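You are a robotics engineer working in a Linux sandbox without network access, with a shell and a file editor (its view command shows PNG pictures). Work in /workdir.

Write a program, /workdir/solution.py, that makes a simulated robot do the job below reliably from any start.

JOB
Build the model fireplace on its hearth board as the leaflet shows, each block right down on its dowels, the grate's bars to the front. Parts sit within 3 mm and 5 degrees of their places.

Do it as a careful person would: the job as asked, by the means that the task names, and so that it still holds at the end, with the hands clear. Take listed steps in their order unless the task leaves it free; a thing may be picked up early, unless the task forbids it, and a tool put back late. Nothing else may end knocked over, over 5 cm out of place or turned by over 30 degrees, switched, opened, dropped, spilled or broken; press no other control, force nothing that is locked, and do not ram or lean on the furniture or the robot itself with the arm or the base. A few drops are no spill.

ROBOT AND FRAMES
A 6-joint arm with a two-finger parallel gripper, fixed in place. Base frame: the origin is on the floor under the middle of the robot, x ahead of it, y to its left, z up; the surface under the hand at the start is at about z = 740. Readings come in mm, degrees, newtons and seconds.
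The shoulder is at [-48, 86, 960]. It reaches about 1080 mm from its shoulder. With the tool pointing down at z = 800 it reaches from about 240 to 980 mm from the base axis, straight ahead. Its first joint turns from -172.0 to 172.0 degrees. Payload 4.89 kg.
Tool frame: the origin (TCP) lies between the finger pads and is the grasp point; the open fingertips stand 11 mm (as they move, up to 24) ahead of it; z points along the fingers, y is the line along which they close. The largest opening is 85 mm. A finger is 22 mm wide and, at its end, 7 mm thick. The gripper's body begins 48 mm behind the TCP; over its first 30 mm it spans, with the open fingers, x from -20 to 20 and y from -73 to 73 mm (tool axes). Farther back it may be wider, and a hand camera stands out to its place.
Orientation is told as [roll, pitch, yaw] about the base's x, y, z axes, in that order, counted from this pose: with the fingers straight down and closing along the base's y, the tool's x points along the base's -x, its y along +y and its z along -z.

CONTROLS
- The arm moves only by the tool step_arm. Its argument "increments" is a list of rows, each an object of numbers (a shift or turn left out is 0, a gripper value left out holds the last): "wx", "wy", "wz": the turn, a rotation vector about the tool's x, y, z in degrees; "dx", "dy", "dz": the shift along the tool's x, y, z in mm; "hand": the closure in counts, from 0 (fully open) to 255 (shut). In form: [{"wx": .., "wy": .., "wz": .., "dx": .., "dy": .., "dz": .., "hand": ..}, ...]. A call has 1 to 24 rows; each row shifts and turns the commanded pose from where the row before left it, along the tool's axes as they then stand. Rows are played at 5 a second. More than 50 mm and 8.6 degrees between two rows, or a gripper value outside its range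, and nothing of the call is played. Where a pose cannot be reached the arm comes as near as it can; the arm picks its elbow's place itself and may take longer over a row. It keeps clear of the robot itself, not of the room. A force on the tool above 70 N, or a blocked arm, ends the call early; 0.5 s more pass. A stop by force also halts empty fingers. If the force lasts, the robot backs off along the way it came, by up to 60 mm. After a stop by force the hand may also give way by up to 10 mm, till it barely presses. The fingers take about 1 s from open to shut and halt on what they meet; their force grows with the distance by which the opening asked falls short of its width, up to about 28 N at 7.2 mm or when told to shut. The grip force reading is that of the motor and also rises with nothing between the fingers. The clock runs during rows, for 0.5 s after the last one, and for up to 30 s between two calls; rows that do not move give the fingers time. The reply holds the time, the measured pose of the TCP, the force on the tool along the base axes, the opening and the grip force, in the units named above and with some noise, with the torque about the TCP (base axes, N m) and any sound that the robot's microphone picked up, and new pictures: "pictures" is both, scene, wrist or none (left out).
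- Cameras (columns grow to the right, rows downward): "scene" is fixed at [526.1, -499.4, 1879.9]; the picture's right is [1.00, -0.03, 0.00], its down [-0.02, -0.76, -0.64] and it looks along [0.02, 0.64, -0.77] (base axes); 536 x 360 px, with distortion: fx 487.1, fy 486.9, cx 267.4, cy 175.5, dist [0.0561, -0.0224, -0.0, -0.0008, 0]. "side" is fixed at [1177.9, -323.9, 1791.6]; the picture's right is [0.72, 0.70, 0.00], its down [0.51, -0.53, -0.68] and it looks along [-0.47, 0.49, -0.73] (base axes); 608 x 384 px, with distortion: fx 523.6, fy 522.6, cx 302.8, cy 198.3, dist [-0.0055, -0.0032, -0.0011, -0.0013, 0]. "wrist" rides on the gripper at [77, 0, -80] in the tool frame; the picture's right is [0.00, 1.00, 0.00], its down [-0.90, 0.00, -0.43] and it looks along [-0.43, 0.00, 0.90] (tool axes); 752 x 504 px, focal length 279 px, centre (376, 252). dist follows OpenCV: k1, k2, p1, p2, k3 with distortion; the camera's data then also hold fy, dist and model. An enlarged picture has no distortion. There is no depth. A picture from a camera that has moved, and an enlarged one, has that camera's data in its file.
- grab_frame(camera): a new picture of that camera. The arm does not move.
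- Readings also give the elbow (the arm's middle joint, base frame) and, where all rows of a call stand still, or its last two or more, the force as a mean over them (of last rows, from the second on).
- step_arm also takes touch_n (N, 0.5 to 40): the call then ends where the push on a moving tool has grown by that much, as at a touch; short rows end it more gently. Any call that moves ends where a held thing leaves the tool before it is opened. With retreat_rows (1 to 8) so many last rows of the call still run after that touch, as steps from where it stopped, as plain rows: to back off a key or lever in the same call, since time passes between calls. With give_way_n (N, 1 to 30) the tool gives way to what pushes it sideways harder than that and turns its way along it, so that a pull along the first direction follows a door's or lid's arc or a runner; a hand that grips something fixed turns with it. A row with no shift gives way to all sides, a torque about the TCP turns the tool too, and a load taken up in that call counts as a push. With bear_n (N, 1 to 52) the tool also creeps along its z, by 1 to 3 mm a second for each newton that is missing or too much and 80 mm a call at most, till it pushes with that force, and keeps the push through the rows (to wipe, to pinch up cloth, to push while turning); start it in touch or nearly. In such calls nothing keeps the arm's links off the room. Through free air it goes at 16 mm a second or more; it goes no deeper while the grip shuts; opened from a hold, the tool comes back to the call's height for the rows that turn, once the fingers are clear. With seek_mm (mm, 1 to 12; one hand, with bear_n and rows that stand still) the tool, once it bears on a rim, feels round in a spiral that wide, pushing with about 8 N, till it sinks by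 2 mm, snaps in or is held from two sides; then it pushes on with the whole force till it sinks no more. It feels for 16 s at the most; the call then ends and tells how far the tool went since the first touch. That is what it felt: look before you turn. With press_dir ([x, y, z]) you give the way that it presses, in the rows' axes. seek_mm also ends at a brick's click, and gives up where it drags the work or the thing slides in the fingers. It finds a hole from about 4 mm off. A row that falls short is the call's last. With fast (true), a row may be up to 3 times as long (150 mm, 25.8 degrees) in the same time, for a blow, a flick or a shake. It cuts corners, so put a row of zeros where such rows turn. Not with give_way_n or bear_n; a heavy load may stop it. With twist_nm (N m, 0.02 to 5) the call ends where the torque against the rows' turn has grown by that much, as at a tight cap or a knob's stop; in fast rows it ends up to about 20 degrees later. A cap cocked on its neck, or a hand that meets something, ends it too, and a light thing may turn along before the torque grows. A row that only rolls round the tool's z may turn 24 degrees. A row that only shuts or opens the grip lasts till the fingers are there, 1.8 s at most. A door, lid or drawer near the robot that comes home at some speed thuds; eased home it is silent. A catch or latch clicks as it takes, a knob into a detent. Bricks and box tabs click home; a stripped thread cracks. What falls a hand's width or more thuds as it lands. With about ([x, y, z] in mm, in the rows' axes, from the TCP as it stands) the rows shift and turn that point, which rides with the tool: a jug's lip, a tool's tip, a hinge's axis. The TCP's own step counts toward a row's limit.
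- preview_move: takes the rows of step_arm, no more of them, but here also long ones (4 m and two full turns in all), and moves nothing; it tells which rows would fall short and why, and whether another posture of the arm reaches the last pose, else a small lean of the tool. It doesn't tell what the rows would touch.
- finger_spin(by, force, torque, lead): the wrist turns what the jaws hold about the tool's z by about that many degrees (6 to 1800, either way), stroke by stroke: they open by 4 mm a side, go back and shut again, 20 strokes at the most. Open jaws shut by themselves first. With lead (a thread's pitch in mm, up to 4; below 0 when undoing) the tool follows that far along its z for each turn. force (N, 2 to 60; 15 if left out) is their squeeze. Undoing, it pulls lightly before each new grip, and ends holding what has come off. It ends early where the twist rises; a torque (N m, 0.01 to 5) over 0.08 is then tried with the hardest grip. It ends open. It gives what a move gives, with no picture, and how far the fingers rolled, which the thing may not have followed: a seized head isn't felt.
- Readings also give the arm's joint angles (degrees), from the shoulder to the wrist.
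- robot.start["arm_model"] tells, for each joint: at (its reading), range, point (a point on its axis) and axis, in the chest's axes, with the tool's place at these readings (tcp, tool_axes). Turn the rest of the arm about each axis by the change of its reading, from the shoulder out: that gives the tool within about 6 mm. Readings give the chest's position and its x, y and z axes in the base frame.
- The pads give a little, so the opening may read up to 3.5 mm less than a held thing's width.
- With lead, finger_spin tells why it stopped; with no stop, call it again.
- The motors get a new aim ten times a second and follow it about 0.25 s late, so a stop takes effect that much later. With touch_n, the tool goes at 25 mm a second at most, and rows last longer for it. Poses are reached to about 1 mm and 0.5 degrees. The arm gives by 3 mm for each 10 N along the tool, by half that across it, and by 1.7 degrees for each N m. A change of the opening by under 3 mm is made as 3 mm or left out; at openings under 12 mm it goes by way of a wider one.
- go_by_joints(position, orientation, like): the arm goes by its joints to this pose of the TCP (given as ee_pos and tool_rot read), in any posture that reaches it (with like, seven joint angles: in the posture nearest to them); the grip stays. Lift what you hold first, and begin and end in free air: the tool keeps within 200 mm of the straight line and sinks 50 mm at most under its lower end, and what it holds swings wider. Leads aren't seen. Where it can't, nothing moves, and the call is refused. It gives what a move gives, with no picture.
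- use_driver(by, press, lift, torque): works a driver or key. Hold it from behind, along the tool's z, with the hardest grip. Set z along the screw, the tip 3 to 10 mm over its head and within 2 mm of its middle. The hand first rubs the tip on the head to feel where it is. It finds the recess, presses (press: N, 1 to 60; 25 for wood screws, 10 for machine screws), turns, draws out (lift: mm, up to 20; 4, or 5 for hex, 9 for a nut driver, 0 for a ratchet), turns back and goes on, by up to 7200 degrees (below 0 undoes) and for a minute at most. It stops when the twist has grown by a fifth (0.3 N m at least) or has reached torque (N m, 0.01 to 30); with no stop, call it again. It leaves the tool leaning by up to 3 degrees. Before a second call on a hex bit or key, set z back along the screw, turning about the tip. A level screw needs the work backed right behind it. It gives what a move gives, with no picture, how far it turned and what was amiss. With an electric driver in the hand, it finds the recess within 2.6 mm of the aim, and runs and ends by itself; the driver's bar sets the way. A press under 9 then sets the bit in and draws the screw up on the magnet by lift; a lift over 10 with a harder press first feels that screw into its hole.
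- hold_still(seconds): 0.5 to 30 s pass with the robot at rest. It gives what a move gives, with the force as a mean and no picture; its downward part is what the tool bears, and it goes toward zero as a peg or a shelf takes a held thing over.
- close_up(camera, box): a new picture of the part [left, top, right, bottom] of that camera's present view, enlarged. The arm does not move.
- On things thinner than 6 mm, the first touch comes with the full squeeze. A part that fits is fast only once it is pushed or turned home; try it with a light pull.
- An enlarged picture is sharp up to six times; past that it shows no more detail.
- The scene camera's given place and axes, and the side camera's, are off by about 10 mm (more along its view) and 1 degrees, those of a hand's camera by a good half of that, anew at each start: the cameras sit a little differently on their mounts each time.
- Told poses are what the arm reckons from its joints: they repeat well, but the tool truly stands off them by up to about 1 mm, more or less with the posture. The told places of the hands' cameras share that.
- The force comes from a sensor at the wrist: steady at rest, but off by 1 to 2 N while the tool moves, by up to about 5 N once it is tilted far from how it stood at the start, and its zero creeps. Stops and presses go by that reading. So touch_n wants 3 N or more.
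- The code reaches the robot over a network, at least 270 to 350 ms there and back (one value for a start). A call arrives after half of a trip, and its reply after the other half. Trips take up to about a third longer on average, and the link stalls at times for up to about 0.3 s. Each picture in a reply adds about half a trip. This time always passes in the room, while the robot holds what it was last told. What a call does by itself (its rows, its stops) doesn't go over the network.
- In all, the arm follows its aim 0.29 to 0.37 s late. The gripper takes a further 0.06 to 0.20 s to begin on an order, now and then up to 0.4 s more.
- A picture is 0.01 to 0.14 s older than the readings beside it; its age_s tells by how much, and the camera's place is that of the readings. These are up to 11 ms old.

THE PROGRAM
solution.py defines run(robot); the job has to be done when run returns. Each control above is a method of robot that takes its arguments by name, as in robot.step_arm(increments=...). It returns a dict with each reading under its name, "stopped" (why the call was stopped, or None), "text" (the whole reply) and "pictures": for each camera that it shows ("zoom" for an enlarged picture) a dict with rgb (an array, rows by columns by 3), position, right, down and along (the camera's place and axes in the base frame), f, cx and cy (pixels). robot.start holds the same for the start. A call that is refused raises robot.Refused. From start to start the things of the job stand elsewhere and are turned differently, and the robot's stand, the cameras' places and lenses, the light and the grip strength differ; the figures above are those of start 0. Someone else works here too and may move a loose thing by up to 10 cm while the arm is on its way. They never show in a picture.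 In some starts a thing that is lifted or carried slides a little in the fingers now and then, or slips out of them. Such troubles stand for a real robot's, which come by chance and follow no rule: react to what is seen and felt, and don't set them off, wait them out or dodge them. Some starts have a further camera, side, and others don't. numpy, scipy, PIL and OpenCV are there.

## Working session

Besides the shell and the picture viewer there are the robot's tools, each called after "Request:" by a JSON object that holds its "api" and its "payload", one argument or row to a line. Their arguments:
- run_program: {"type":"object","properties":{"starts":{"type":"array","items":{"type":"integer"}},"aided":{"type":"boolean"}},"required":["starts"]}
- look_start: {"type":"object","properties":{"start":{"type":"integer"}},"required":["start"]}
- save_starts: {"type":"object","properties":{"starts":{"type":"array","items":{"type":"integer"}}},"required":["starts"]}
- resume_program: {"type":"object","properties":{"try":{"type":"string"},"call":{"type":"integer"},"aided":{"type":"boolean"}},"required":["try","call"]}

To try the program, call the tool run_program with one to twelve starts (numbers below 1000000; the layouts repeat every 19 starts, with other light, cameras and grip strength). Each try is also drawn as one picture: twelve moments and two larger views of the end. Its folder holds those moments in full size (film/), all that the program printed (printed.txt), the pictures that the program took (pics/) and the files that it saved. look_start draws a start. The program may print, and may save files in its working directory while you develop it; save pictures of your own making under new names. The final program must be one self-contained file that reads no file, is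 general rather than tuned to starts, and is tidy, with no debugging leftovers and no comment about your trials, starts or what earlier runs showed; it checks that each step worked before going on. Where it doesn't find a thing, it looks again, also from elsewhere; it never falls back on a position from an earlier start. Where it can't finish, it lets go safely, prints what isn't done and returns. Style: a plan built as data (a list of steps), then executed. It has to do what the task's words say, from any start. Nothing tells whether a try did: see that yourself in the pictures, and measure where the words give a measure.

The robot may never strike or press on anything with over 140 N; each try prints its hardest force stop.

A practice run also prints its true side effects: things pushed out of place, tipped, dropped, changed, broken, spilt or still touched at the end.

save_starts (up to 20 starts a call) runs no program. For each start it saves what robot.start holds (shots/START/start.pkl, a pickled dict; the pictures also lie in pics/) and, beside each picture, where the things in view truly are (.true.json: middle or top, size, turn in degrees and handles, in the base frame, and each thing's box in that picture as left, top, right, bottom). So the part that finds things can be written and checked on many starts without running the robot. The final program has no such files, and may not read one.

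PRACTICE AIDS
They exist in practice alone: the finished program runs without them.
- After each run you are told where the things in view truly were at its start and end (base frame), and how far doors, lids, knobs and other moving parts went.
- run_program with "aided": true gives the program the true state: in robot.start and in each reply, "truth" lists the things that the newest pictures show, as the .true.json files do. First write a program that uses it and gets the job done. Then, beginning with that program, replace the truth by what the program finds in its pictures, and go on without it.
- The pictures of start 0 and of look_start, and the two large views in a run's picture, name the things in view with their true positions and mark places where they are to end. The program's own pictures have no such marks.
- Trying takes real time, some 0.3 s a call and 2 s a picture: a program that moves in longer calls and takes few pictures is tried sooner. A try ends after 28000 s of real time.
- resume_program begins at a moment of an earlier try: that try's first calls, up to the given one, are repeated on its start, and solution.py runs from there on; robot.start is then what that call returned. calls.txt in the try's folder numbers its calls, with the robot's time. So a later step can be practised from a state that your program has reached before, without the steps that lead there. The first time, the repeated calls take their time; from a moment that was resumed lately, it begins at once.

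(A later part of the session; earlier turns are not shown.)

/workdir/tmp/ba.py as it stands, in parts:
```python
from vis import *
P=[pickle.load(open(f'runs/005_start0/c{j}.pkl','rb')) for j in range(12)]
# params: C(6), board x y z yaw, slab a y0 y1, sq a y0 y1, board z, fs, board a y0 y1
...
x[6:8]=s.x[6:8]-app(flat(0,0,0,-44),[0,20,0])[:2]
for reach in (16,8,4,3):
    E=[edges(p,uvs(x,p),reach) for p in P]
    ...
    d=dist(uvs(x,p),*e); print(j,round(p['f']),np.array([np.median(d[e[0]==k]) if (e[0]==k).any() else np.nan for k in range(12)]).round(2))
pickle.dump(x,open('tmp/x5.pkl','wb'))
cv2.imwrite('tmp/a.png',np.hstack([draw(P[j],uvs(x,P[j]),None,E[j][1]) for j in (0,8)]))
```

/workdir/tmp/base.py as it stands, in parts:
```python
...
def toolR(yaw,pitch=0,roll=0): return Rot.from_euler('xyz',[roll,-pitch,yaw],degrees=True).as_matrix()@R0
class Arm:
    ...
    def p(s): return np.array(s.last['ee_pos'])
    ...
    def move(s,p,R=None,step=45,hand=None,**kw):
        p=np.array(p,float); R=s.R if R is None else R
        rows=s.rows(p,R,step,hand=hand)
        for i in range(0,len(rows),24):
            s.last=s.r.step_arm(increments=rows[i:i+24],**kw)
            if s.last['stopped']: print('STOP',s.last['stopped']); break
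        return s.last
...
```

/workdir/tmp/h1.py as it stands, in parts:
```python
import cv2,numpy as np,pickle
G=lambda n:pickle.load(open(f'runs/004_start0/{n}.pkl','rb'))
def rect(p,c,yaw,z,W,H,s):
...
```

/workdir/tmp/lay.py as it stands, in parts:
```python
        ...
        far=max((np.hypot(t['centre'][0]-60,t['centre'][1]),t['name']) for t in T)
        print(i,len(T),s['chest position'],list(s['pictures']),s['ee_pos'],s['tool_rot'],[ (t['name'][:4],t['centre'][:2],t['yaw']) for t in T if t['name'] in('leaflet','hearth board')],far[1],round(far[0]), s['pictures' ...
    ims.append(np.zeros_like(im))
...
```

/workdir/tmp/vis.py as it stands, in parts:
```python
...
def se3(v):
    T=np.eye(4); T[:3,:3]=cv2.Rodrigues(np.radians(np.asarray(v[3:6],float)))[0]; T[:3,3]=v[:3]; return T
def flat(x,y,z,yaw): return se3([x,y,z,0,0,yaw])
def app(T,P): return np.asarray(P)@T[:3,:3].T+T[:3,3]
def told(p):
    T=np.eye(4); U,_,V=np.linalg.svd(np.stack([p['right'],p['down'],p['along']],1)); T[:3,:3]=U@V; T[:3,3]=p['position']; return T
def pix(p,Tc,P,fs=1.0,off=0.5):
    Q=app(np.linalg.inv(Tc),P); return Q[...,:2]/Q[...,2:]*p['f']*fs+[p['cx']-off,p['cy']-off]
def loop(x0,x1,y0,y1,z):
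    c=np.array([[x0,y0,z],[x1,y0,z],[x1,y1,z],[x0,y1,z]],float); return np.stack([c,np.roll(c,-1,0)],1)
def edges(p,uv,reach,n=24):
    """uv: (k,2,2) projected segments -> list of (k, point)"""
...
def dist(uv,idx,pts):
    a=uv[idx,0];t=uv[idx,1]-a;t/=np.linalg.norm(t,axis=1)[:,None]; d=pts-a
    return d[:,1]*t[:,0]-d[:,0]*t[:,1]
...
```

View /workdir/tmp/a.png

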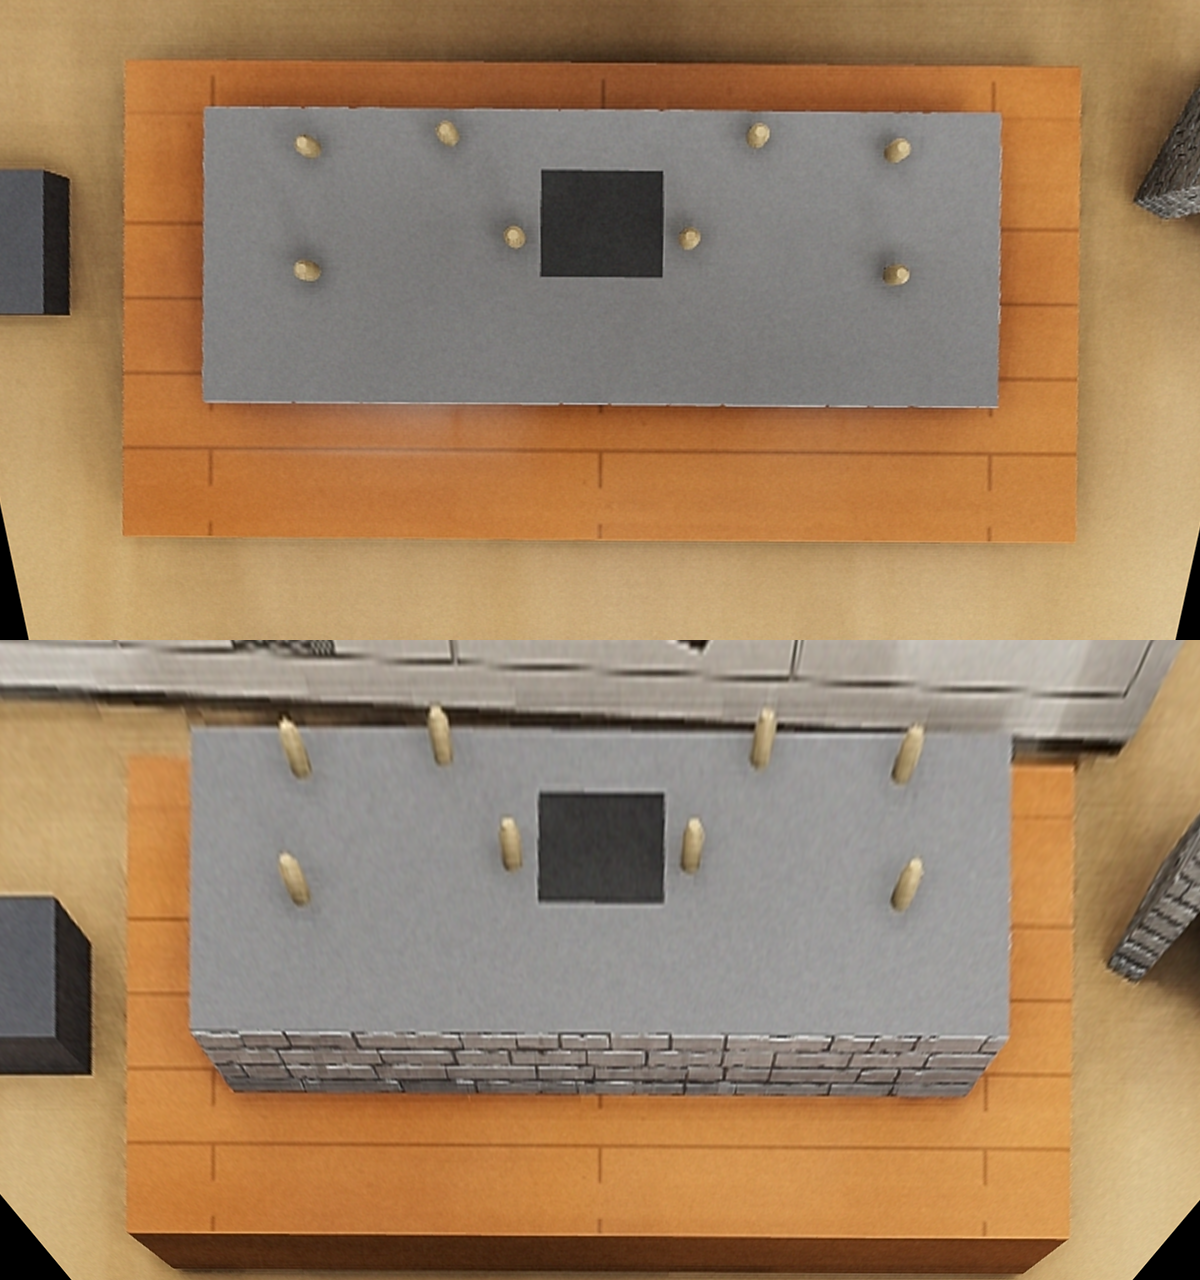

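```bash
cd /workdir; python3 tmp/ba.py
```

```text
[ -0.012  -2.808  -1.786   0.651   0.079   0.097 603.917 402.76  776.072] 1.9364711576072864
16 [ -0.012  -2.808  -1.786   0.651   0.079   0.097 590.023 388.373 776.072 -44.    100.    -25.     50.     15.      7.     33.    -15.      1.    114.52  -60.     60.   ] 1.5809699007496631
8 [  0.136  -2.015 -11.933   0.282   0.113  -0.254 586.056 384.588 777.105 -44.133 104.938 -21.667  56.128  16.1    12.085  40.261  -0.832   0.995 105.63  -56.774  60.   ] 0.2130973214826426
4 [  0.129  -2.044 -11.998   0.279   0.109  -0.236 585.872 384.404 777.099 -44.18  104.896 -21.393  56.372  16.093  12.35   40.514  -0.163   0.996 104.958 -56.443  60.   ] 0.2142959223612113
3 [  0.128  -2.056 -11.978   0.276   0.109  -0.233 585.873 384.408 777.104 -44.181 104.895 -21.394  56.371  16.092  12.345  40.511  -0.165   0.995 104.959 -56.442  60.   ] 0.2074419660816993
0 731 [-0.53 -0.33  0.43  0.12 -0.08 -0.08  0.06  0.23  0.34 -0.16  0.31  0.03]
1 648 [-0.93 -0.03  0.16  0.03 -0.76  0.06  0.43 -0.03   nan  0.24  0.33  0.02]
2 449 [ 0.05 -0.    0.1   0.05 -0.16 -0.23 -0.03  0.05   nan  0.01  0.09  0.09]
3 448 [ 0.48 -0.09 -0.11  0.31  0.28 -0.19 -0.36  0.1   2.17 -0.05 -0.14  0.29]
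4 483 [-0.02  0.09  0.15 -0.16 -0.06 -0.23 -0.02  0.09  0.03  0.07  0.09 -0.09]
5 482 [ 0.09  0.77  0.38 -0.36  0.04  0.32  0.08 -0.09 -0.71  0.82  0.22 -0.47]
6 739 [-0.27  0.06  0.    0.19 -0.19 -0.24  0.19  0.4    nan -0.26  0.02  0.44]
7 736 [ 0.1  -0.22 -0.18  0.44  0.06  0.1  -0.   -0.01   nan -0.05 -0.16  0.21]
8 547 [-0.02  0.58 -0.1  -0.29 -0.38  0.18  0.14 -0.27   nan  0.44 -0.02 -0.13]
9 537 [ 0.72  0.05 -0.35 -0.03  0.15  0.1  -0.18 -0.17   nan  0.17 -0.29 -0.31]
10 920 [ 0.14  0.   -0.26 -0.31  0.37  0.17 -0.14 -0.38   nan  0.01 -0.31 -0.33]
11 522 [ 0.3  -0.45 -0.26 -0.03  0.4  -0.01 -0.27  0.03   nan -0.29 -0.22  0.06]
```

```bash
cd /workdir; python3 - <<'E'
s=open('tmp/ba.py').read()
s=s.replace("for reach in (16,8,4,3):","x=np.array([0.128,-2.056,-11.978,0.276,0.109,-0.233,590.5,389.2,777.1,-44.18,105,-28,50,16.1,5.7,33.9,-17,1,135,-67.5,0])\nfor reach in (12,8,4,3):")
open('tmp/ba.py','w').write(s)
E
python3 tmp/ba.py
```

```text
[ -0.012  -2.808  -1.786   0.651   0.079   0.097 603.917 402.76  776.072] 1.9364711576072864
12 [  0.238  -2.054 -11.724   0.308   0.092  -0.253 590.543 389.225 777.03  -44.142 104.677 -28.08   49.558  16.055   5.639  33.736 -17.251   0.997 135.253 -67.513   0.   ] 0.22990924479741892
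8 [  0.24   -2.065 -11.785   0.297   0.084  -0.222 590.539 389.22  777.05  -44.173 104.744 -28.079  49.594  16.067   5.643  33.76  -17.137   0.996 135.285 -67.55    0.   ] 0.22828887261658737
4 [  0.231  -2.078 -11.823   0.29    0.086  -0.229 590.532 389.2   777.058 -44.166 104.784 -28.048  49.623  16.073   5.652  33.782 -17.082   0.996 135.304 -67.572   0.   ] 0.22478097057697788
3 [  0.223  -2.092 -11.816   0.287   0.088  -0.228 590.528 389.2   777.057 -44.168 104.783 -28.055  49.626  16.073   5.652  33.785 -17.072   0.996 135.294 -67.572   0.   ] 0.22087551241946102
0 731 [-0.48 -0.3   0.41  0.06 -0.06 -0.09  0.05  0.29 -0.45   nan  0.37   nan]
1 648 [-1.12 -0.03  0.17 -0.01 -0.77  0.05  0.44 -0.02 -0.27  0.29  0.32  0.34]
2 449 [ 0.1   0.05  0.12  0.01 -0.13 -0.2  -0.04  0.04  0.1  -0.24 -0.08  0.32]
3 448 [ 0.46 -0.12 -0.05  0.37  0.25 -0.19 -0.32  0.11  0.36 -0.09 -0.16  0.02]
4 483 [-0.01  0.14  0.13 -0.23 -0.05 -0.14 -0.03  0.04 -0.     nan -0.13   nan]
5 482 [ 0.03  0.7   0.43 -0.34 -0.    0.32  0.13 -0.09 -0.52   nan  0.21   nan]
6 739 [-0.26  0.01  0.04  0.18 -0.19 -0.34  0.19  0.46  0.16 -0.06  0.33  0.52]
7 736 [ 0.11 -0.21 -0.16  0.4   0.08  0.13 -0.02 -0.02  0.24 -0.04  0.22  0.85]
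8 547 [ 0.01  0.58 -0.11 -0.33 -0.38  0.17  0.15 -0.27 -0.32  0.15 -0.18 -0.24]
9 537 [ 0.7   0.03 -0.33  0.    0.12  0.12 -0.15 -0.18  0.63  0.   -0.16 -0.44]
10 920 [ 0.15  0.09 -0.34 -0.36  0.38  0.25 -0.13 -0.41  0.01  0.12 -0.21 -0.31]
11 522 [ 0.18 -0.52 -0.3  -0.07  0.41 -0.08 -0.27  0.07  0.28 -0.18 -0.21  0.46]
```

View /workdir/tmp/a.png

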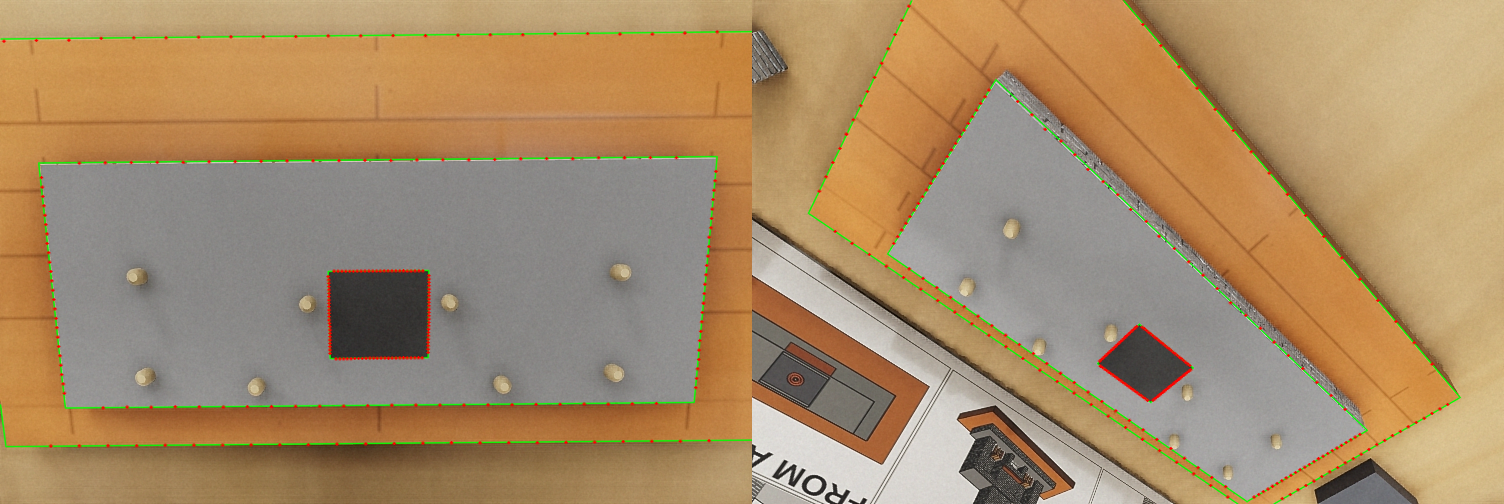

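```bash
cd /workdir; cat >> tmp/vis.py <<'E'
def dowel_pts(h=7,r=2.5,rt=1.3,hc=2.2):
    a=np.arange(16)*np.pi/8; c=np.stack([np.cos(a),np.sin(a),0*a],1)
    return np.vstack([c*r,c*r+[0,0,h-hc],c*rt+[0,0,h]])
def hull_c(uv):
    m=cv2.moments(cv2.convexHull(uv.astype('f4'))); return np.array([m['m10'],m['m01']])/m['m00'],m['m00']
def dowel_blob(p,uv):
    lo=np.floor(uv.min(0)-0.4*np.ptp(uv,axis=0).min()-3).astype(int); hi=np.ceil(uv.max(0)+0.4*np.ptp(uv,axis=0).min()+3).astype(int)
    if (lo<0).any() or hi[0]>751 or hi[1]>503: return None
    w=p['rgb'][lo[1]:hi[1],lo[0]:hi[0]].astype(float); y=(w[...,0]-w[...,2])/(w.sum(2)+20)
    b=np.concatenate([y[0],y[-1],y[:,0],y[:,-1]]); bg=np.median(b)
    if b.max()>bg+0.06: return None
    m=np.clip((y-bg-0.03)/0.05,0,1); Y,X=np.mgrid[lo[1]:hi[1],lo[0]:hi[0]]
    return np.array([(m*X).sum(),(m*Y).sum()])/m.sum(),m.sum()
E
cat > tmp/ba2.py <<'E'
from vis import *
P=[pickle.load(open(f'runs/005_start0/c{j}.pkl','rb')) for j in range(12)]
x=pickle.load(open('tmp/x5.pkl','rb')); C=se3(x[:6]); B=flat(*x[6:10]); fs=x[17]
for d in [(-76,8),(76,8),(-76,40),(76,40),(-40,43),(40,43),(-22.5,16),(22.5,16)]:
    U=lambda p,v:pix(p,told(p)@C,app(B,dowel_pts()+v),fs)
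    O=[(p,dowel_blob(p,U(p,[*d,0]))) for p in P]; O=[o for o in O if o[1]]
    if len(O)<3: print(d,len(O)); continue
    s=least_squares(lambda v:np.concatenate([hull_c(U(p,v))[0]-o[0] for p,o in O]),[*d,0],diff_step=1e-3,x_scale=1,jac='3-point') if 0 else None
    v=np.array([*d,0.])
    F=lambda v:np.concatenate([hull_c(U(p,v))[0]-o[0] for p,o in O])
    for it in range(3):
        J=np.stack([(F(v+e*.1)-F(v))/.1 for e in np.eye(3)],1); v=v-np.linalg.lstsq(J,F(v))[0]
    print(d,len(O),v,np.abs(F(v)).max().round(2),np.mean([o[1]/hull_c(U(p,v))[1] for p,o in O]).round(2))
T=pickle.load(open('shots/0/start.pkl','rb'))
import json
T=json.load(open('shots/0/pics/000_scene.true.json'))['things']
G=lambda n:pickle.load(open(f'runs/004_start0/{n}.pkl','rb'))
for i,dow in [(2,[0]),(4,[0]),(6,[]),(7,[]),(8,[-15,15]),(9,[-15,15]),(10,[-15,15]),(11,[0])]:
    t=T[i]; Q=[G(f'p{i}_{j}') for j in (0,1)]
    y=np.array([*t['centre'][:2],t['foot_top_z'][1]-(7 if dow else 0),t['yaw'],t['size'][0]/2,t['size'][1]/2])
    if i==6: y[5]=20; y[:2]=app(flat(*y[:4]),[0,6,0])[:2]
    uvs=lambda y,p:pix(p,told(p)@C,app(flat(*y[:4]),loop(-y[4],y[4],-y[5],y[5],0)),fs)
    for reach in (14,6,4):
        E=[edges(p,uvs(y,p),reach) for p in Q]
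        s=least_squares(lambda y:np.concatenate([dist(uvs(y,p),*e) for p,e in zip(Q,E)]),y,loss='cauchy',f_scale=reach/6); y=s.x
    print(t['name'],t['centre'],t['yaw'],t['size'],y[:4],y[4:]*2,np.median(np.abs(s.fun)).round(2))
    for d in dow:
        U=lambda p,v:pix(p,told(p)@C,app(flat(*y[:4]),dowel_pts()+v),fs)
        O=[(p,dowel_blob(p,U(p,[d,0,0]))) for p in Q]; O=[o for o in O if o[1]]
        if not O: continue
        v=np.array([d,0,0.]);F=lambda v:np.concatenate([hull_c(U(p,v))[0]-o[0] for p,o in O])
        for it in range(3):
            J=np.stack([(F(v+e*.1)-F(v))/.1 for e in np.eye(3)[:2]],1); v[:2]-=np.linalg.lstsq(J,F(v))[0]
        print('   dowel',len(O),v,F(v),np.mean([o[1]/hull_c(U(p,v))[1] for p,o in O]).round(2))
E
python3 tmp/ba2.py
```

```text
(-76, 8) 12 [-76.349   6.672   0.146] 0.42 1.1
(76, 8) 12 [76.287  6.698  0.169] 0.64 1.07
(-76, 40) 6 [-76.4    38.878   0.077] 0.43 1.14
(76, 40) 5 [76.243 38.767  0.351] 0.48 1.1
(-40, 43) 0
(40, 43) 0
(-22.5, 16) 12 [-22.597  15.723   0.082] 0.36 1.12
(22.5, 16) 12 [22.589 15.743  0.103] 0.57 1.1
brick pier [273.0, 636.0, 782.0] 40.0 [20.0, 53.0, 84.0] [272.66  635.959 817.524  40.338] [20.872 53.558] 0.35
   dowel 1 [ 0.056 -0.113  0.   ] [-0. -0.] 1.15
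brick pier [862.0, 95.0, 782.0] 170.0 [20.0, 53.0, 84.0] [862.051  94.483 817.645 170.405] [20.894 53.67 ] 0.22
   dowel 1 [0.004 0.188 0.   ] [-0. -0.] 1.17
chimney breast [763.0, 281.0, 779.0] 107.0 [56.0, 52.0, 78.0] [756.855 278.676 817.322 107.261] [56.694 39.385] 0.17
brick wall panel [440.0, 720.0, 779.0] -37.0 [131.0, 14.0, 78.0] [440.242 719.513 817.438 -36.658] [132.169  14.379] 0.2
brick lintel [921.0, 257.0, 751.0] 1.0 [172.0, 53.0, 22.0] [921.256 256.591 755.344   1.211] [173.465  54.048] 0.27
   dowel 2 [-13.76    0.015   0.   ] [ 0.933  0.002 -0.847 -0.209] 1.19
   dowel 2 [14.409 -0.005  0.   ] [ 0.899  0.039 -0.859 -0.214] 1.15
wide chimney block [371.0, 580.0, 771.0] 170.0 [56.0, 48.0, 63.0] [370.696 579.534 795.337 170.18 ] [56.834 48.691] 0.32
   dowel 2 [-14.32    0.084   0.   ] [ 0.048  0.393 -0.054 -0.651] 1.15
   dowel 2 [13.937  0.057  0.   ] [-0.1    0.538  0.113 -0.806] 1.16
slim chimney block [739.0, 173.0, 772.0] -69.0 [46.0, 32.0, 63.0] [738.975 173.162 796.278 -68.955] [46.793 32.527] 0.32
   dowel 1 [-14.079  -0.15    0.   ] [-0. -0.] 1.14
   dowel 2 [14.184 -0.05   0.   ] [-0.46   0.503  0.606 -0.936] 1.13
chimney coping [465.0, 534.0, 749.0] -44.0 [56.0, 42.0, 19.0] [465.141 534.401 752.009 -43.852] [56.386 42.265] 0.27
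   dowel 2 [0.184 0.039 0.   ] [-1.578  0.306  1.639 -0.403] 1.17
```

```bash
cd /workdir; python3 -c "
import cv2,numpy as np
a=cv2.imread('tmp/panel2.png')[200:800,20:1020]; b=cv2.imread('tmp/panel3.png')[200:830,20:1020]
cv2.imwrite('tmp/a.png',np.vstack([a,b]))
"
```

```text
(no output)
```

View /workdir/tmp/a.png

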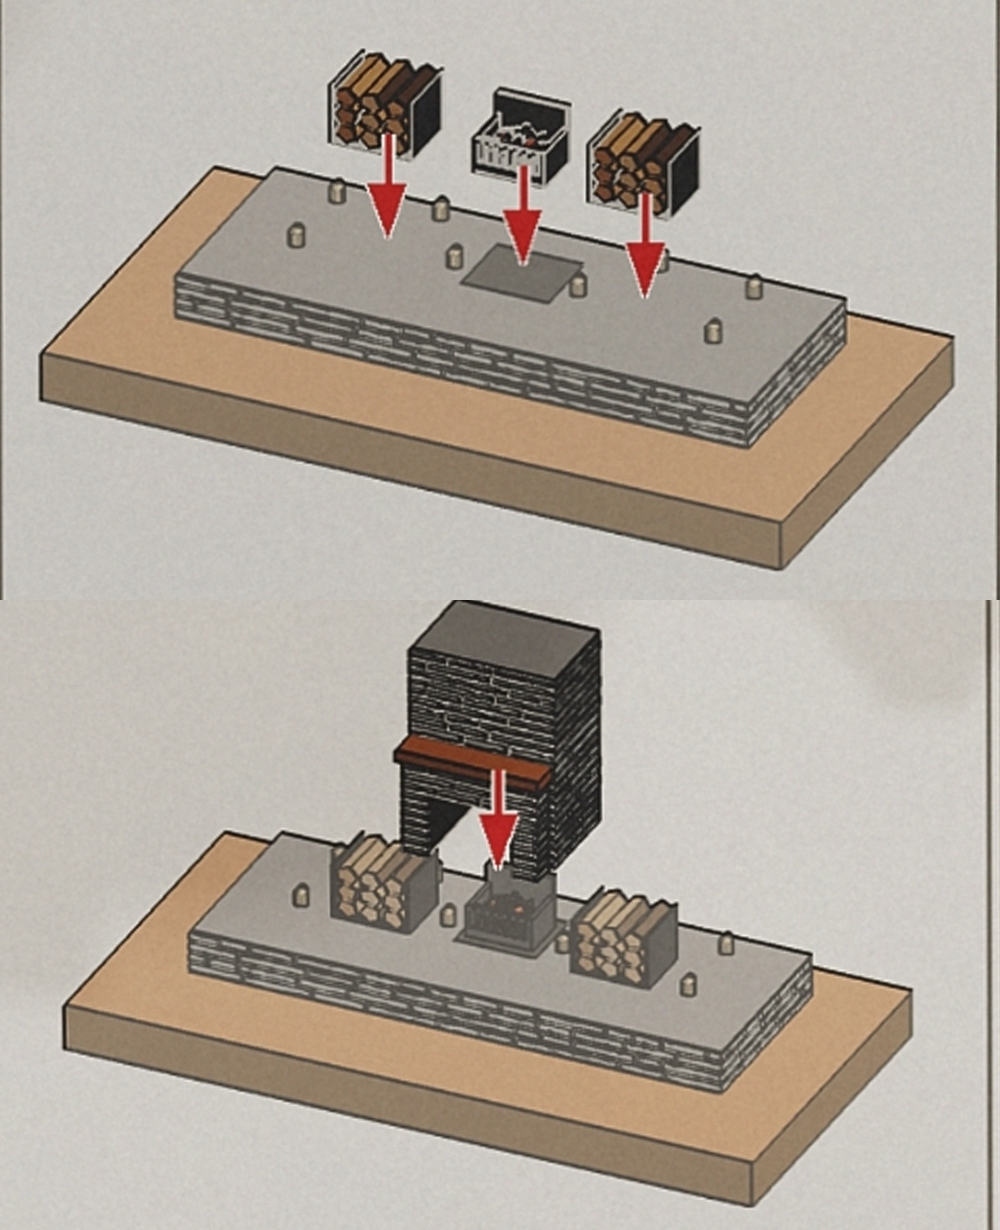

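```bash
cd /workdir
cat > tmp/ov.py <<'E'
import cv2,numpy as np
im=cv2.imread('tmp/panel3.png')[200:830,20:1020]
Q=np.array([[189,332],[722,451],[812,353],[282,232.]]); W=np.array([[-104.6,-28],[104.6,-28],[104.6,49.5],[-104.6,49.5]])
A=np.linalg.lstsq(np.c_[W,np.ones(4)],Q)[0]; ez=np.array([0,-41/17])
S=3; x0,y0=300,200
big=cv2.resize(im[y0:y0+210,x0:x0+440],None,fx=S,fy=S,interpolation=cv2.INTER_CUBIC)
P=lambda x,y,z:tuple((((np.array([x,y,1])@A+z*ez)-[x0,y0]+.5)*S-.5).round().astype(int))
for cx,cy,w,d,h in[(-47.2,15.7,30,24,21),(47.2,15.7,30,24,21),(0,19.7,26,20,12),(0,19.7,32,28,0)]:
    for z in(0,h): cv2.polylines(big,[np.array([P(cx+u*w/2,cy+v*d/2,z) for u,v in[(-1,-1),(1,-1),(1,1),(-1,1)]])],True,(0,255,0) if z==0 else (255,255,0),1)
for d in[(-22.55,15.73),(22.55,15.73),(76.2,6.7),(76.2,38.8)]: cv2.circle(big,P(*d,0),3,(0,0,255),-1)
b=cv2.imread('tmp/panel11.png')[:750,200:860]; c=cv2.imread('tmp/panel12.png')[150:700,20:1020]
c=cv2.resize(c,(660,363)); c=np.vstack([c,np.zeros((750-363,660,3),'u1')])
cv2.imwrite('tmp/a.png',np.vstack([big,np.hstack([b,c])]))
E
python3 tmp/ov.py
```

```text
(no output)
```

View /workdir/tmp/a.png

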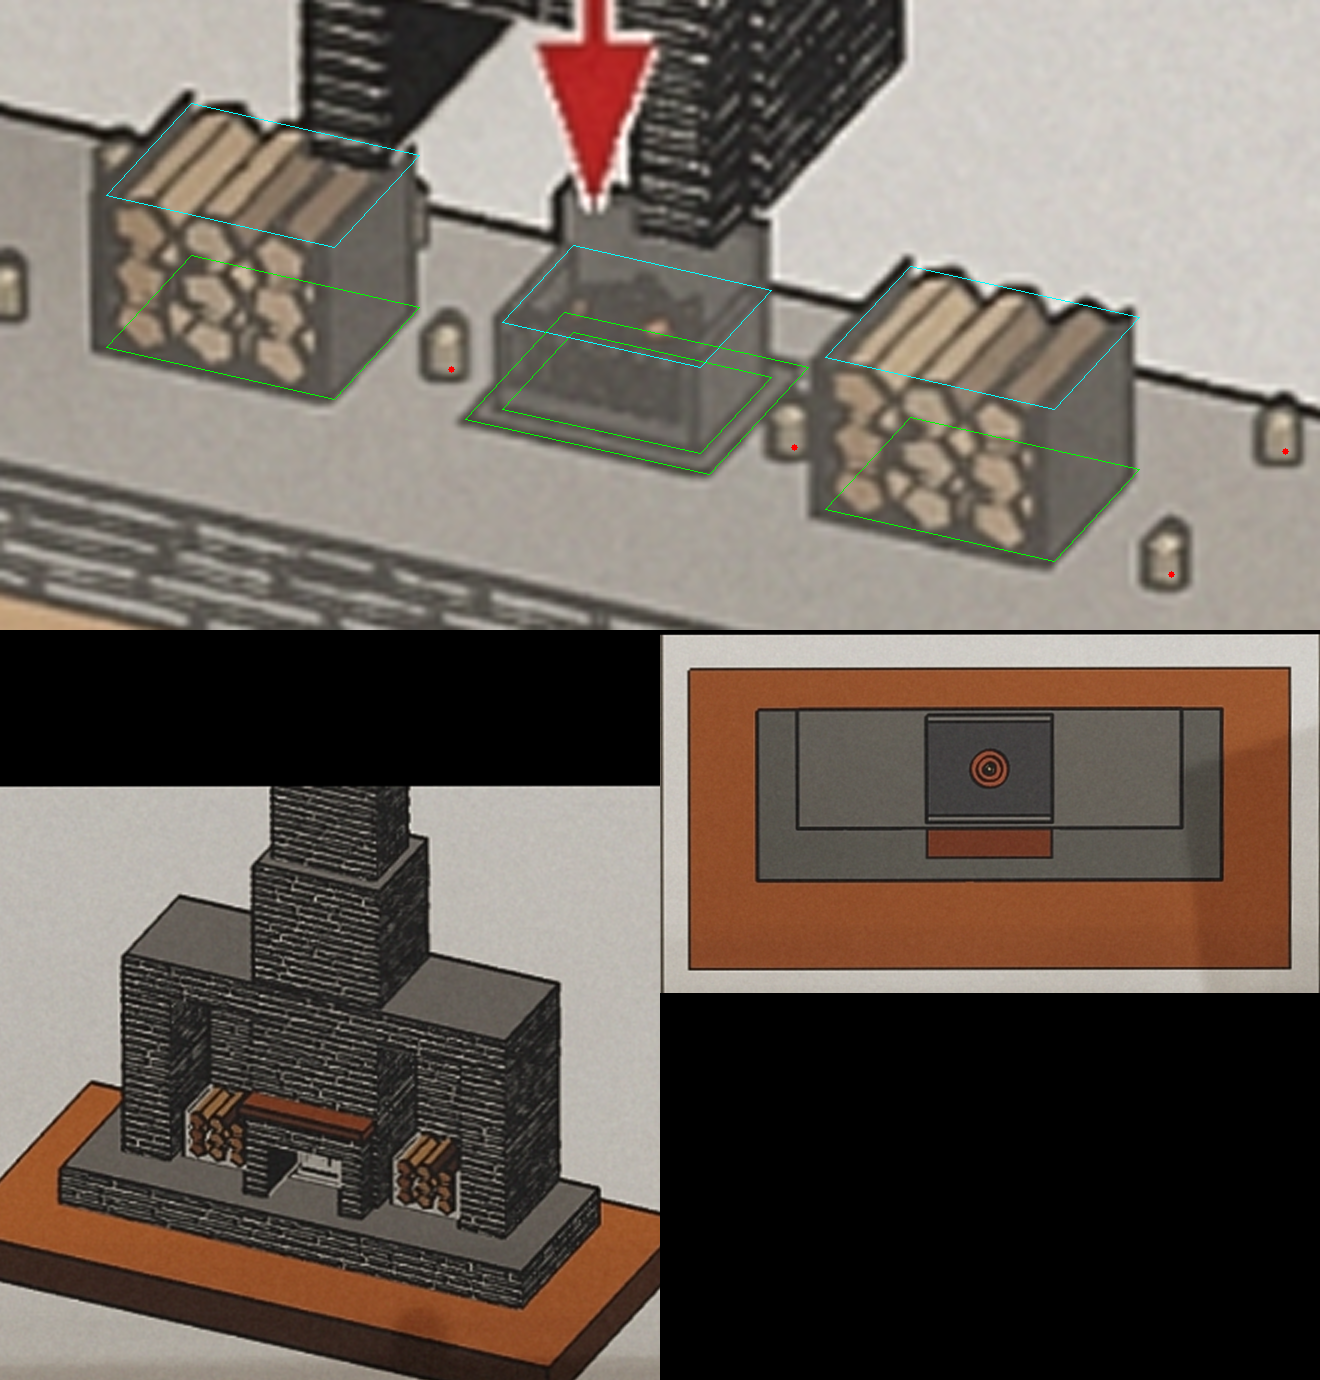

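```bash
cd /workdir; cat tmp/base.py > solution.py; cat >> solution.py <<'E'
def proj(pic,X):
    d=np.array(X)-pic['position']
    z=d@pic['along']
    return np.array([pic['cx']+pic['f']*(d@pic['right'])/z,pic['cy']+pic['f']*(d@pic['down'])/z])
def save(name,r,a):
    pic=list(r['pictures'].values())[0]
    pic['read']={k:v for k,v in a.last.items() if k not in('pictures',)}
    pickle.dump(pic,open(name+'.pkl','wb'))
def run(robot):
    a=Arm(robot); sc=robot.start['pictures']['scene']
    def zoom(name,X,h=45):
        u=proj(sc,X); save(name,robot.close_up(camera='scene',box=[int(u[0]-h*1.49),int(u[1]-h),int(u[0]+h*1.49),int(u[1]+h)]),a)
    R=toolR(45)
    a.move([490,290,900],R); a.move([490,290,790],R)
    for h in (0,60,90,150,200,250):
        a.last=robot.step_arm(increments=[dict(hand=h)])
        a.move([490,290,768 if h else 756],R)
        a.last=robot.step_arm(increments=[dict(dz=1)]*14,touch_n=4); print(h,a.last['width'],a.p,a.last['force'],a.last['stopped'])
        a.last=robot.hold_still(seconds=0.5); print('    ',a.p,a.last['force'])
        a.move([490,290,790],R)
    a.move([490,290,860],R); p0=a.p
    for i in range(14):
        a.last=robot.step_arm(increments=[dict(dz=2)]); print(np.round(a.p-p0+[0,0,2*i+2],1),a.last['tool_rot'],end=' | ')
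    print()
    for i in range(14):
        a.last=robot.step_arm(increments=[dict(dz=-2)]); print(np.round(a.p-p0+[0,0,26-2*i],1),a.last['tool_rot'],end=' | ')
    print()
    for i in range(6):
        a.last=robot.step_arm(increments=[dict(dz=-20,dx=5*i-12,dy=i*3-8)]);a.last=robot.step_arm(increments=[dict(dz=20,dx=12-5*i,dy=8-i*3)]); print(np.round(a.p-p0,1),a.last['tool_rot'],end=' | ')
    print()
    a.move([600,100,950],R)
    for j,(yaw,h) in enumerate([(90,0),(90,180),(0,180)]):
        a.move([600,50,1000],toolR(yaw),hand=h); a.last=robot.hold_still(seconds=1); zoom(f'grip{j}',a.p+[0,0,70],50)
    R=toolR(-69+90); a.move([739,173,900],R,hand=40); a.move([739,173,797],R)
    a.last=robot.step_arm(increments=[dict(hand=255)]); print(a.last['text'])
    save('held',robot.grab_frame(camera='wrist'),a)
    a.move([739,173,900],R); print(a.last['force'])
    a.move([600,0,1100],toolR(-50)); a.move([560,-150,1300],toolR(-90,120)); print(a.last['text'])
    zoom('under',a.p+a.R[:,2]*50,25)
    a.move([600,0,1100],toolR(-50)); a.move([739,173,900],R); a.move([739,173,797],R); a.move(a.p,R,hand=40); a.move([739,173,900],R)
E
```

```text
(no output)
```

Request:
{"api": "run_program", "payload": {
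  "starts": [0]
}}

```text
start 0: the program ran to its end; ended at 149 s after 96 calls; force stops 0; side effects: none; picture: runs/006_start0/film.png
truly, at the start (base frame, mm): hearth board middle [591.0, 389.0, 762.0], turned -44.0 degrees; log rack middle [330.0, 663.0, 751.0], turned 171.0 degrees; brick pier middle [273.0, 636.0, 782.0], turned 40.0 degrees; log rack middle [420.0, 360.0, 751.0], turned -128.0 degrees; brick pier middle [862.0, 95.0, 782.0], turned 170.0 degrees; fire grate middle [247.0, 515.0, 750.0], turned -63.0 degrees; chimney breast middle [763.0, 281.0, 779.0], turned 107.0 degrees; brick wall panel middle [440.0, 720.0, 779.0], turned -37.0 degrees; brick lintel middle [921.0, 257.0, 751.0], turned 1.0 degrees; wide chimney block middle [371.0, 580.0, 771.0], turned 170.0 degrees; slim chimney block middle [739.0, 173.0, 772.0], turned -69.0 degrees; chimney coping middle [465.0, 534.0, 749.0], turned -44.0 degrees; chimney pot middle [539.0, 200.0, 751.0], turned 52.0 degrees; leaflet middle [682.0, 543.0, 885.0], turned -47.0 degrees; door lever middle [-130.0, 609.0, 1021.0], turned to -0.0 degrees (shut 0.0, open 40.0)
truly, at the end (base frame, mm): hearth board middle [591.0, 389.0, 762.0], turned -44.0 degrees; log rack middle [330.0, 663.0, 751.0], turned 171.0 degrees; brick pier middle [273.0, 636.0, 782.0], turned 40.0 degrees; log rack middle [420.0, 360.0, 751.0], turned -128.0 degrees; brick pier middle [862.0, 95.0, 782.0], turned 170.0 degrees; fire grate middle [247.0, 515.0, 750.0], turned -63.0 degrees; chimney breast middle [763.0, 281.0, 779.0], turned 107.0 degrees; brick wall panel middle [440.0, 720.0, 779.0], turned -37.0 degrees; brick lintel middle [921.0, 257.0, 751.0], turned 1.0 degrees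; wide chimney block middle [371.0, 580.0, 771.0], turned 170.0 degrees; slim chimney block middle [739.0, 172.0, 772.0], turned -69.0 degrees; chimney coping middle [465.0, 534.0, 749.0], turned -44.0 degrees; chimney pot middle [539.0, 200.0, 751.0], turned 52.0 degrees; masking tape middle [1046.0, 156.0, 752.0], turned -135.0 degrees; leaflet middle [682.0, 543.0, 885.0], turned -47.0 degrees
truly, parts that move: door lever turns from 0 (shut) to 40 (open) degrees: -0 at the start, -0 to -0 on the way, -0 at the end
anded pose now lies on the row's line, as far along as the tool got
     [490.4 290.2 764.3] [0.4, 0.1, 0.8]
250 0.8 [489.5 290.3 764. ] [0.3, 0.9, 0.3] stopped in row 7: the force on the tool changed by as much as was asked; the commanded pose now lies on the row's line, as far along as the tool got
     [489.5 290.3 764.1] [-0.1, 0.6, -0.3]
[-0.1  0.1 -0.2] [0.1, 0.0, 45.1] | [ 0.4  0.2 -0.2] [0.1, 0.0, 45.1] | [0.3 0.2 0.1] [0.1, 0.0, 45.1] | [ 0.2  0.1 -0.1] [0.1, 0.0, 45.1] | [0.1 0.  0.1] [0.1, 0.0, 45.1] | [ 0.1  0.  -0.1] [0.1, 0.0, 45.1] | [ 0.3  0.  -0.2] [0.1, 0.0, 45.1] | [ 0.1  0.  -0.2] [0.1, 0.0, 45.1] | [ 0.2  0.1 -0.3] [0.1, 0.0, 45.1] | [ 0.   0.1 -0.2] [0.1, 0.0, 45.1] | [ 0.   0.1 -0.4] [0.1, 0.0, 45.1] | [0.2 0.1 0. ] [0.1, 0.0, 45.1] | [ 0.1  0.  -0.1] [0.1, 0.0, 45.1] | [0.2 0.  0. ] [0.1, 0.0, 45.1] | 
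[ 0.   0.1 -0.1] [0.1, 0.0, 45.1] | [0.1 0.1 0. ] [0.1, 0.0, 45.1] | [0.2 0.2 0.2] [0.1, 0.0, 45.1] | [0.2 0.2 0.1] [0.1, 0.0, 45.1] | [ 0.2  0.1 -0.2] [0.1, 0.0, 45.1] | [0.3 0.  0.1] [0.1, 0.0, 45.1] | [0.2 0.  0. ] [0.1, 0.0, 45.1] | [ 0.3  0.1 -0.1] [0.1, 0.0, 45.1] | [0.  0.  0.2] [0.1, 0.0, 45.1] | [ 0.2 -0.3  0.2] [0.1, 0.0, 45.1] | [0.  0.  0.2] [0.1, 0.0, 45.1] | [0.2 0.  0.3] [0.1, 0.0, 45.1] | [ 0.3 -0.1  0.4] [0.1, 0.0, 45.1] | [0.1 0.  0.2] [0.1, 0.0, 45.1] | 
[ 0.6 -0.3  0.4] [0.1, 0.0, 45.1] | [ 0.1 -0.1  0. ] [0.1, 0.0, 45.1] | [ 0.2 -0.1  0.7] [0.1, 0.0, 45.1] | [0.6 0.  0.2] [0.1, 0.0, 45.1] | [ 0.6 -0.3 -0.1] [0.1, 0.0, 45.1] | [0.5 0.1 0.3] [0.1, 0.1, 45.1] | 
time_s: 129.0
ee_pos: [739.6, 172.7, 797.4]
tool_rot: [0.0, -0.1, 21.0]
force: [0.0, -0.4, 1.0]
mean force: [0.29, -0.28, 0.82]
torque: [0.05, 0.02, 0.01]
width: 46.0
grip_force: 27.4
joint angles: [3.2, 41.0, 0.0, 87.0, 128.1, 90.0, -17.8]
elbow: [337.9, 22.8, 1281.1]
joints allow a turn about the tool's z of: [190.0, -150.0]
chest position: [0.1, 0.1, 959.9]
chest axes: [[1.0, 0.0, 0.0], [0.0, 1.0, 0.0], [0.0, 0.0, 1.0]]
[0.0, 0.2, -0.1]
time_s: 136.9
ee_pos: [578.2, -79.9, 1207.4]
tool_rot: [-25.2, -62.2, -49.3]
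force: [0.3, 1.1, 1.7]
torque: [0.2, 0.18, -0.02]
width: 46.0
grip_force: 27.9
joint angles: [0.0, 0.8, 0.0, 106.7, 132.8, 152.2, 49.2]
elbow: [66.0, 6.9, 1384.9]
out of reach, approached as far as the arm can: row 9 (row 9: the arm would meet the robot's body; short by 7.0 mm and 3.0 degrees)
joints allow a turn about the tool's z of: [120.0, -220.0]
chest position: [0.1, 0.1, 959.9]
chest axes: [[1.0, 0.0, 0.0], [0.0, 1.0, 0.0], [0.0, 0.0, 1.0]]
```

```bash
cd /workdir; cat runs/006_start0/printed.txt | grep -v "^chest\|^elbow" | cut -c1-700; python3 -c "
import cv2,numpy as np,pickle
g=lambda n:pickle.load(open(f'runs/006_start0/{n}.pkl','rb'))['rgb'][...,::-1]
cv2.imwrite('tmp/a.png',np.vstack([np.hstack([g('grip0'),g('grip1'),g('grip2')]),np.hstack([g('under'),cv2.resize(g('held'),(536,360)),g('under')*0])]))
"
```

```text
0 85.3 [490.2 290.4 751. ] [-0.6, 1.1, 1.7] stopped in row 8: the force on the tool changed by as much as was asked; the commanded pose now lies on the row's line, as far along as the tool got
     [490.3 290.3 751. ] [-0.5, 0.8, 1.2]
60 65.1 [490.2 290.  757.7] [-0.6, 1.2, 1.0] stopped in row 14: the force on the tool changed by as much as was asked; the commanded pose now lies on the row's line, as far along as the tool got
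     [490.3 290.  757.7] [-0.8, 0.5, 1.1]
90 55.2 [489.8 290.  760. ] [0.0, 0.6, 1.8] stopped in row 12: the force on the tool changed by as much as was asked; the commanded pose now lies on the row's line, as far along as the tool got
     [489.8 290.  760. ] [0.1, 0.5, 1.8]
150 35.3 [490.4 290.1 763.2] [0.3, 1.3, 0.5] stopped in row 9: the force on the tool changed by as much as was asked; the commanded pose now lies on the row's line, as far along as the tool got
     [490.4 290.1 763.2] [0.3, 1.0, 0.3]
200 18.5 [490.4 290.3 764.3] [0.4, 0.1, 1.6] stopped in row 6: the force on the tool changed by as much as was asked; the commanded pose now lies on the row's line, as far along as the tool got
     [490.4 290.2 764.3] [0.4, 0.1, 0.8]
250 0.8 [489.5 290.3 764. ] [0.3, 0.9, 0.3] stopped in row 7: the force on the tool changed by as much as was asked; the commanded pose now lies on the row's line, as far along as the tool got
     [489.5 290.3 764.1] [-0.1, 0.6, -0.3]
[-0.1  0.1 -0.2] [0.1, 0.0, 45.1] | [ 0.4  0.2 -0.2] [0.1, 0.0, 45.1] | [0.3 0.2 0.1] [0.1, 0.0, 45.1] | [ 0.2  0.1 -0.1] [0.1, 0.0, 45.1] | [0.1 0.  0.1] [0.1, 0.0, 45.1] | [ 0.1  0.  -0.1] [0.1, 0.0, 45.1] | [ 0.3  0.  -0.2] [0.1, 0.0, 45.1] | [ 0.1  0.  -0.2] [0.1, 0.0, 45.1] | [ 0.2  0.1 -0.3] [0.1, 0.0, 45.1] | [ 0.   0.1 -0.2] [0.1, 0.0, 45.1] | [ 0.   0.1 -0.4] [0.1, 0.0, 45.1] | [0.2 0.1 0. ] [0.1, 0.0, 45.1] | [ 0.1  0.  -0.1] [0.1, 0.0, 45.1] | [0.2 0.  0. ] [0.1, 0.0, 45.1] | 
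[ 0.   0.1 -0.1] [0.1, 0.0, 45.1] | [0.1 0.1 0. ] [0.1, 0.0, 45.1] | [0.2 0.2 0.2] [0.1, 0.0, 45.1] | [0.2 0.2 0.1] [0.1, 0.0, 45.1] | [ 0.2  0.1 -0.2] [0.1, 0.0, 45.1] | [0.3 0.  0.1] [0.1, 0.0, 45.1] | [0.2 0.  0. ] [0.1, 0.0, 45.1] | [ 0.3  0.1 -0.1] [0.1, 0.0, 45.1] | [0.  0.  0.2] [0.1, 0.0, 45.1] | [ 0.2 -0.3  0.2] [0.1, 0.0, 45.1] | [0.  0.  0.2] [0.1, 0.0, 45.1] | [0.2 0.  0.3] [0.1, 0.0, 45.1] | [ 0.3 -0.1  0.4] [0.1, 0.0, 45.1] | [0.1 0.  0.2] [0.1, 0.0, 45.1] | 
[ 0.6 -0.3  0.4] [0.1, 0.0, 45.1] | [ 0.1 -0.1  0. ] [0.1, 0.0, 45.1] | [ 0.2 -0.1  0.7] [0.1, 0.0, 45.1] | [0.6 0.  0.2] [0.1, 0.0, 45.1] | [ 0.6 -0.3 -0.1] [0.1, 0.0, 45.1] | [0.5 0.1 0.3] [0.1, 0.1, 45.1] | 
time_s: 129.0
ee_pos: [739.6, 172.7, 797.4]
tool_rot: [0.0, -0.1, 21.0]
force: [0.0, -0.4, 1.0]
mean force: [0.29, -0.28, 0.82]
torque: [0.05, 0.02, 0.01]
width: 46.0
grip_force: 27.4
joint angles: [3.2, 41.0, 0.0, 87.0, 128.1, 90.0, -17.8]
joints allow a turn about the tool's z of: [190.0, -150.0]
[0.0, 0.2, -0.1]
time_s: 136.9
ee_pos: [578.2, -79.9, 1207.4]
tool_rot: [-25.2, -62.2, -49.3]
force: [0.3, 1.1, 1.7]
torque: [0.2, 0.18, -0.02]
width: 46.0
grip_force: 27.9
joint angles: [0.0, 0.8, 0.0, 106.7, 132.8, 152.2, 49.2]
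out of reach, approached as far as the arm can: row 9 (row 9: the arm would meet the robot's body; short by 7.0 mm and 3.0 degrees)
joints allow a turn about the tool's z of: [120.0, -220.0]Traceback (most recent call last):
  File "<string>", line 4, in <module>
    cv2.imwrite('tmp/a.png',np.vstack([np.hstack([g('grip0'),g('grip1'),g('grip2')]),np.hstack([g('under'),cv2.resize(g('held'),(536,360)),g('under')*0])]))
                                                                                     ~~~~~~~~~^^^^^^^^^^^^^^^^^^^^^^^^^^^^^^^^^^^^^^^^^^^^^^^^^^^^^^^^^^^
    return _nx.concatenate(arrs, 1, dtype=dtype, casting=casting)
           ~~~~~~~~~~~~~~~^^^^^^^^^^^^^^^^^^^^^^^^^^^^^^^^^^^^^^^
ValueError: all the input array dimensions except for the concatenation axis must match exactly, but along dimension 0, the array at index 0 has size 357 and the array at index 1 has size 360
```

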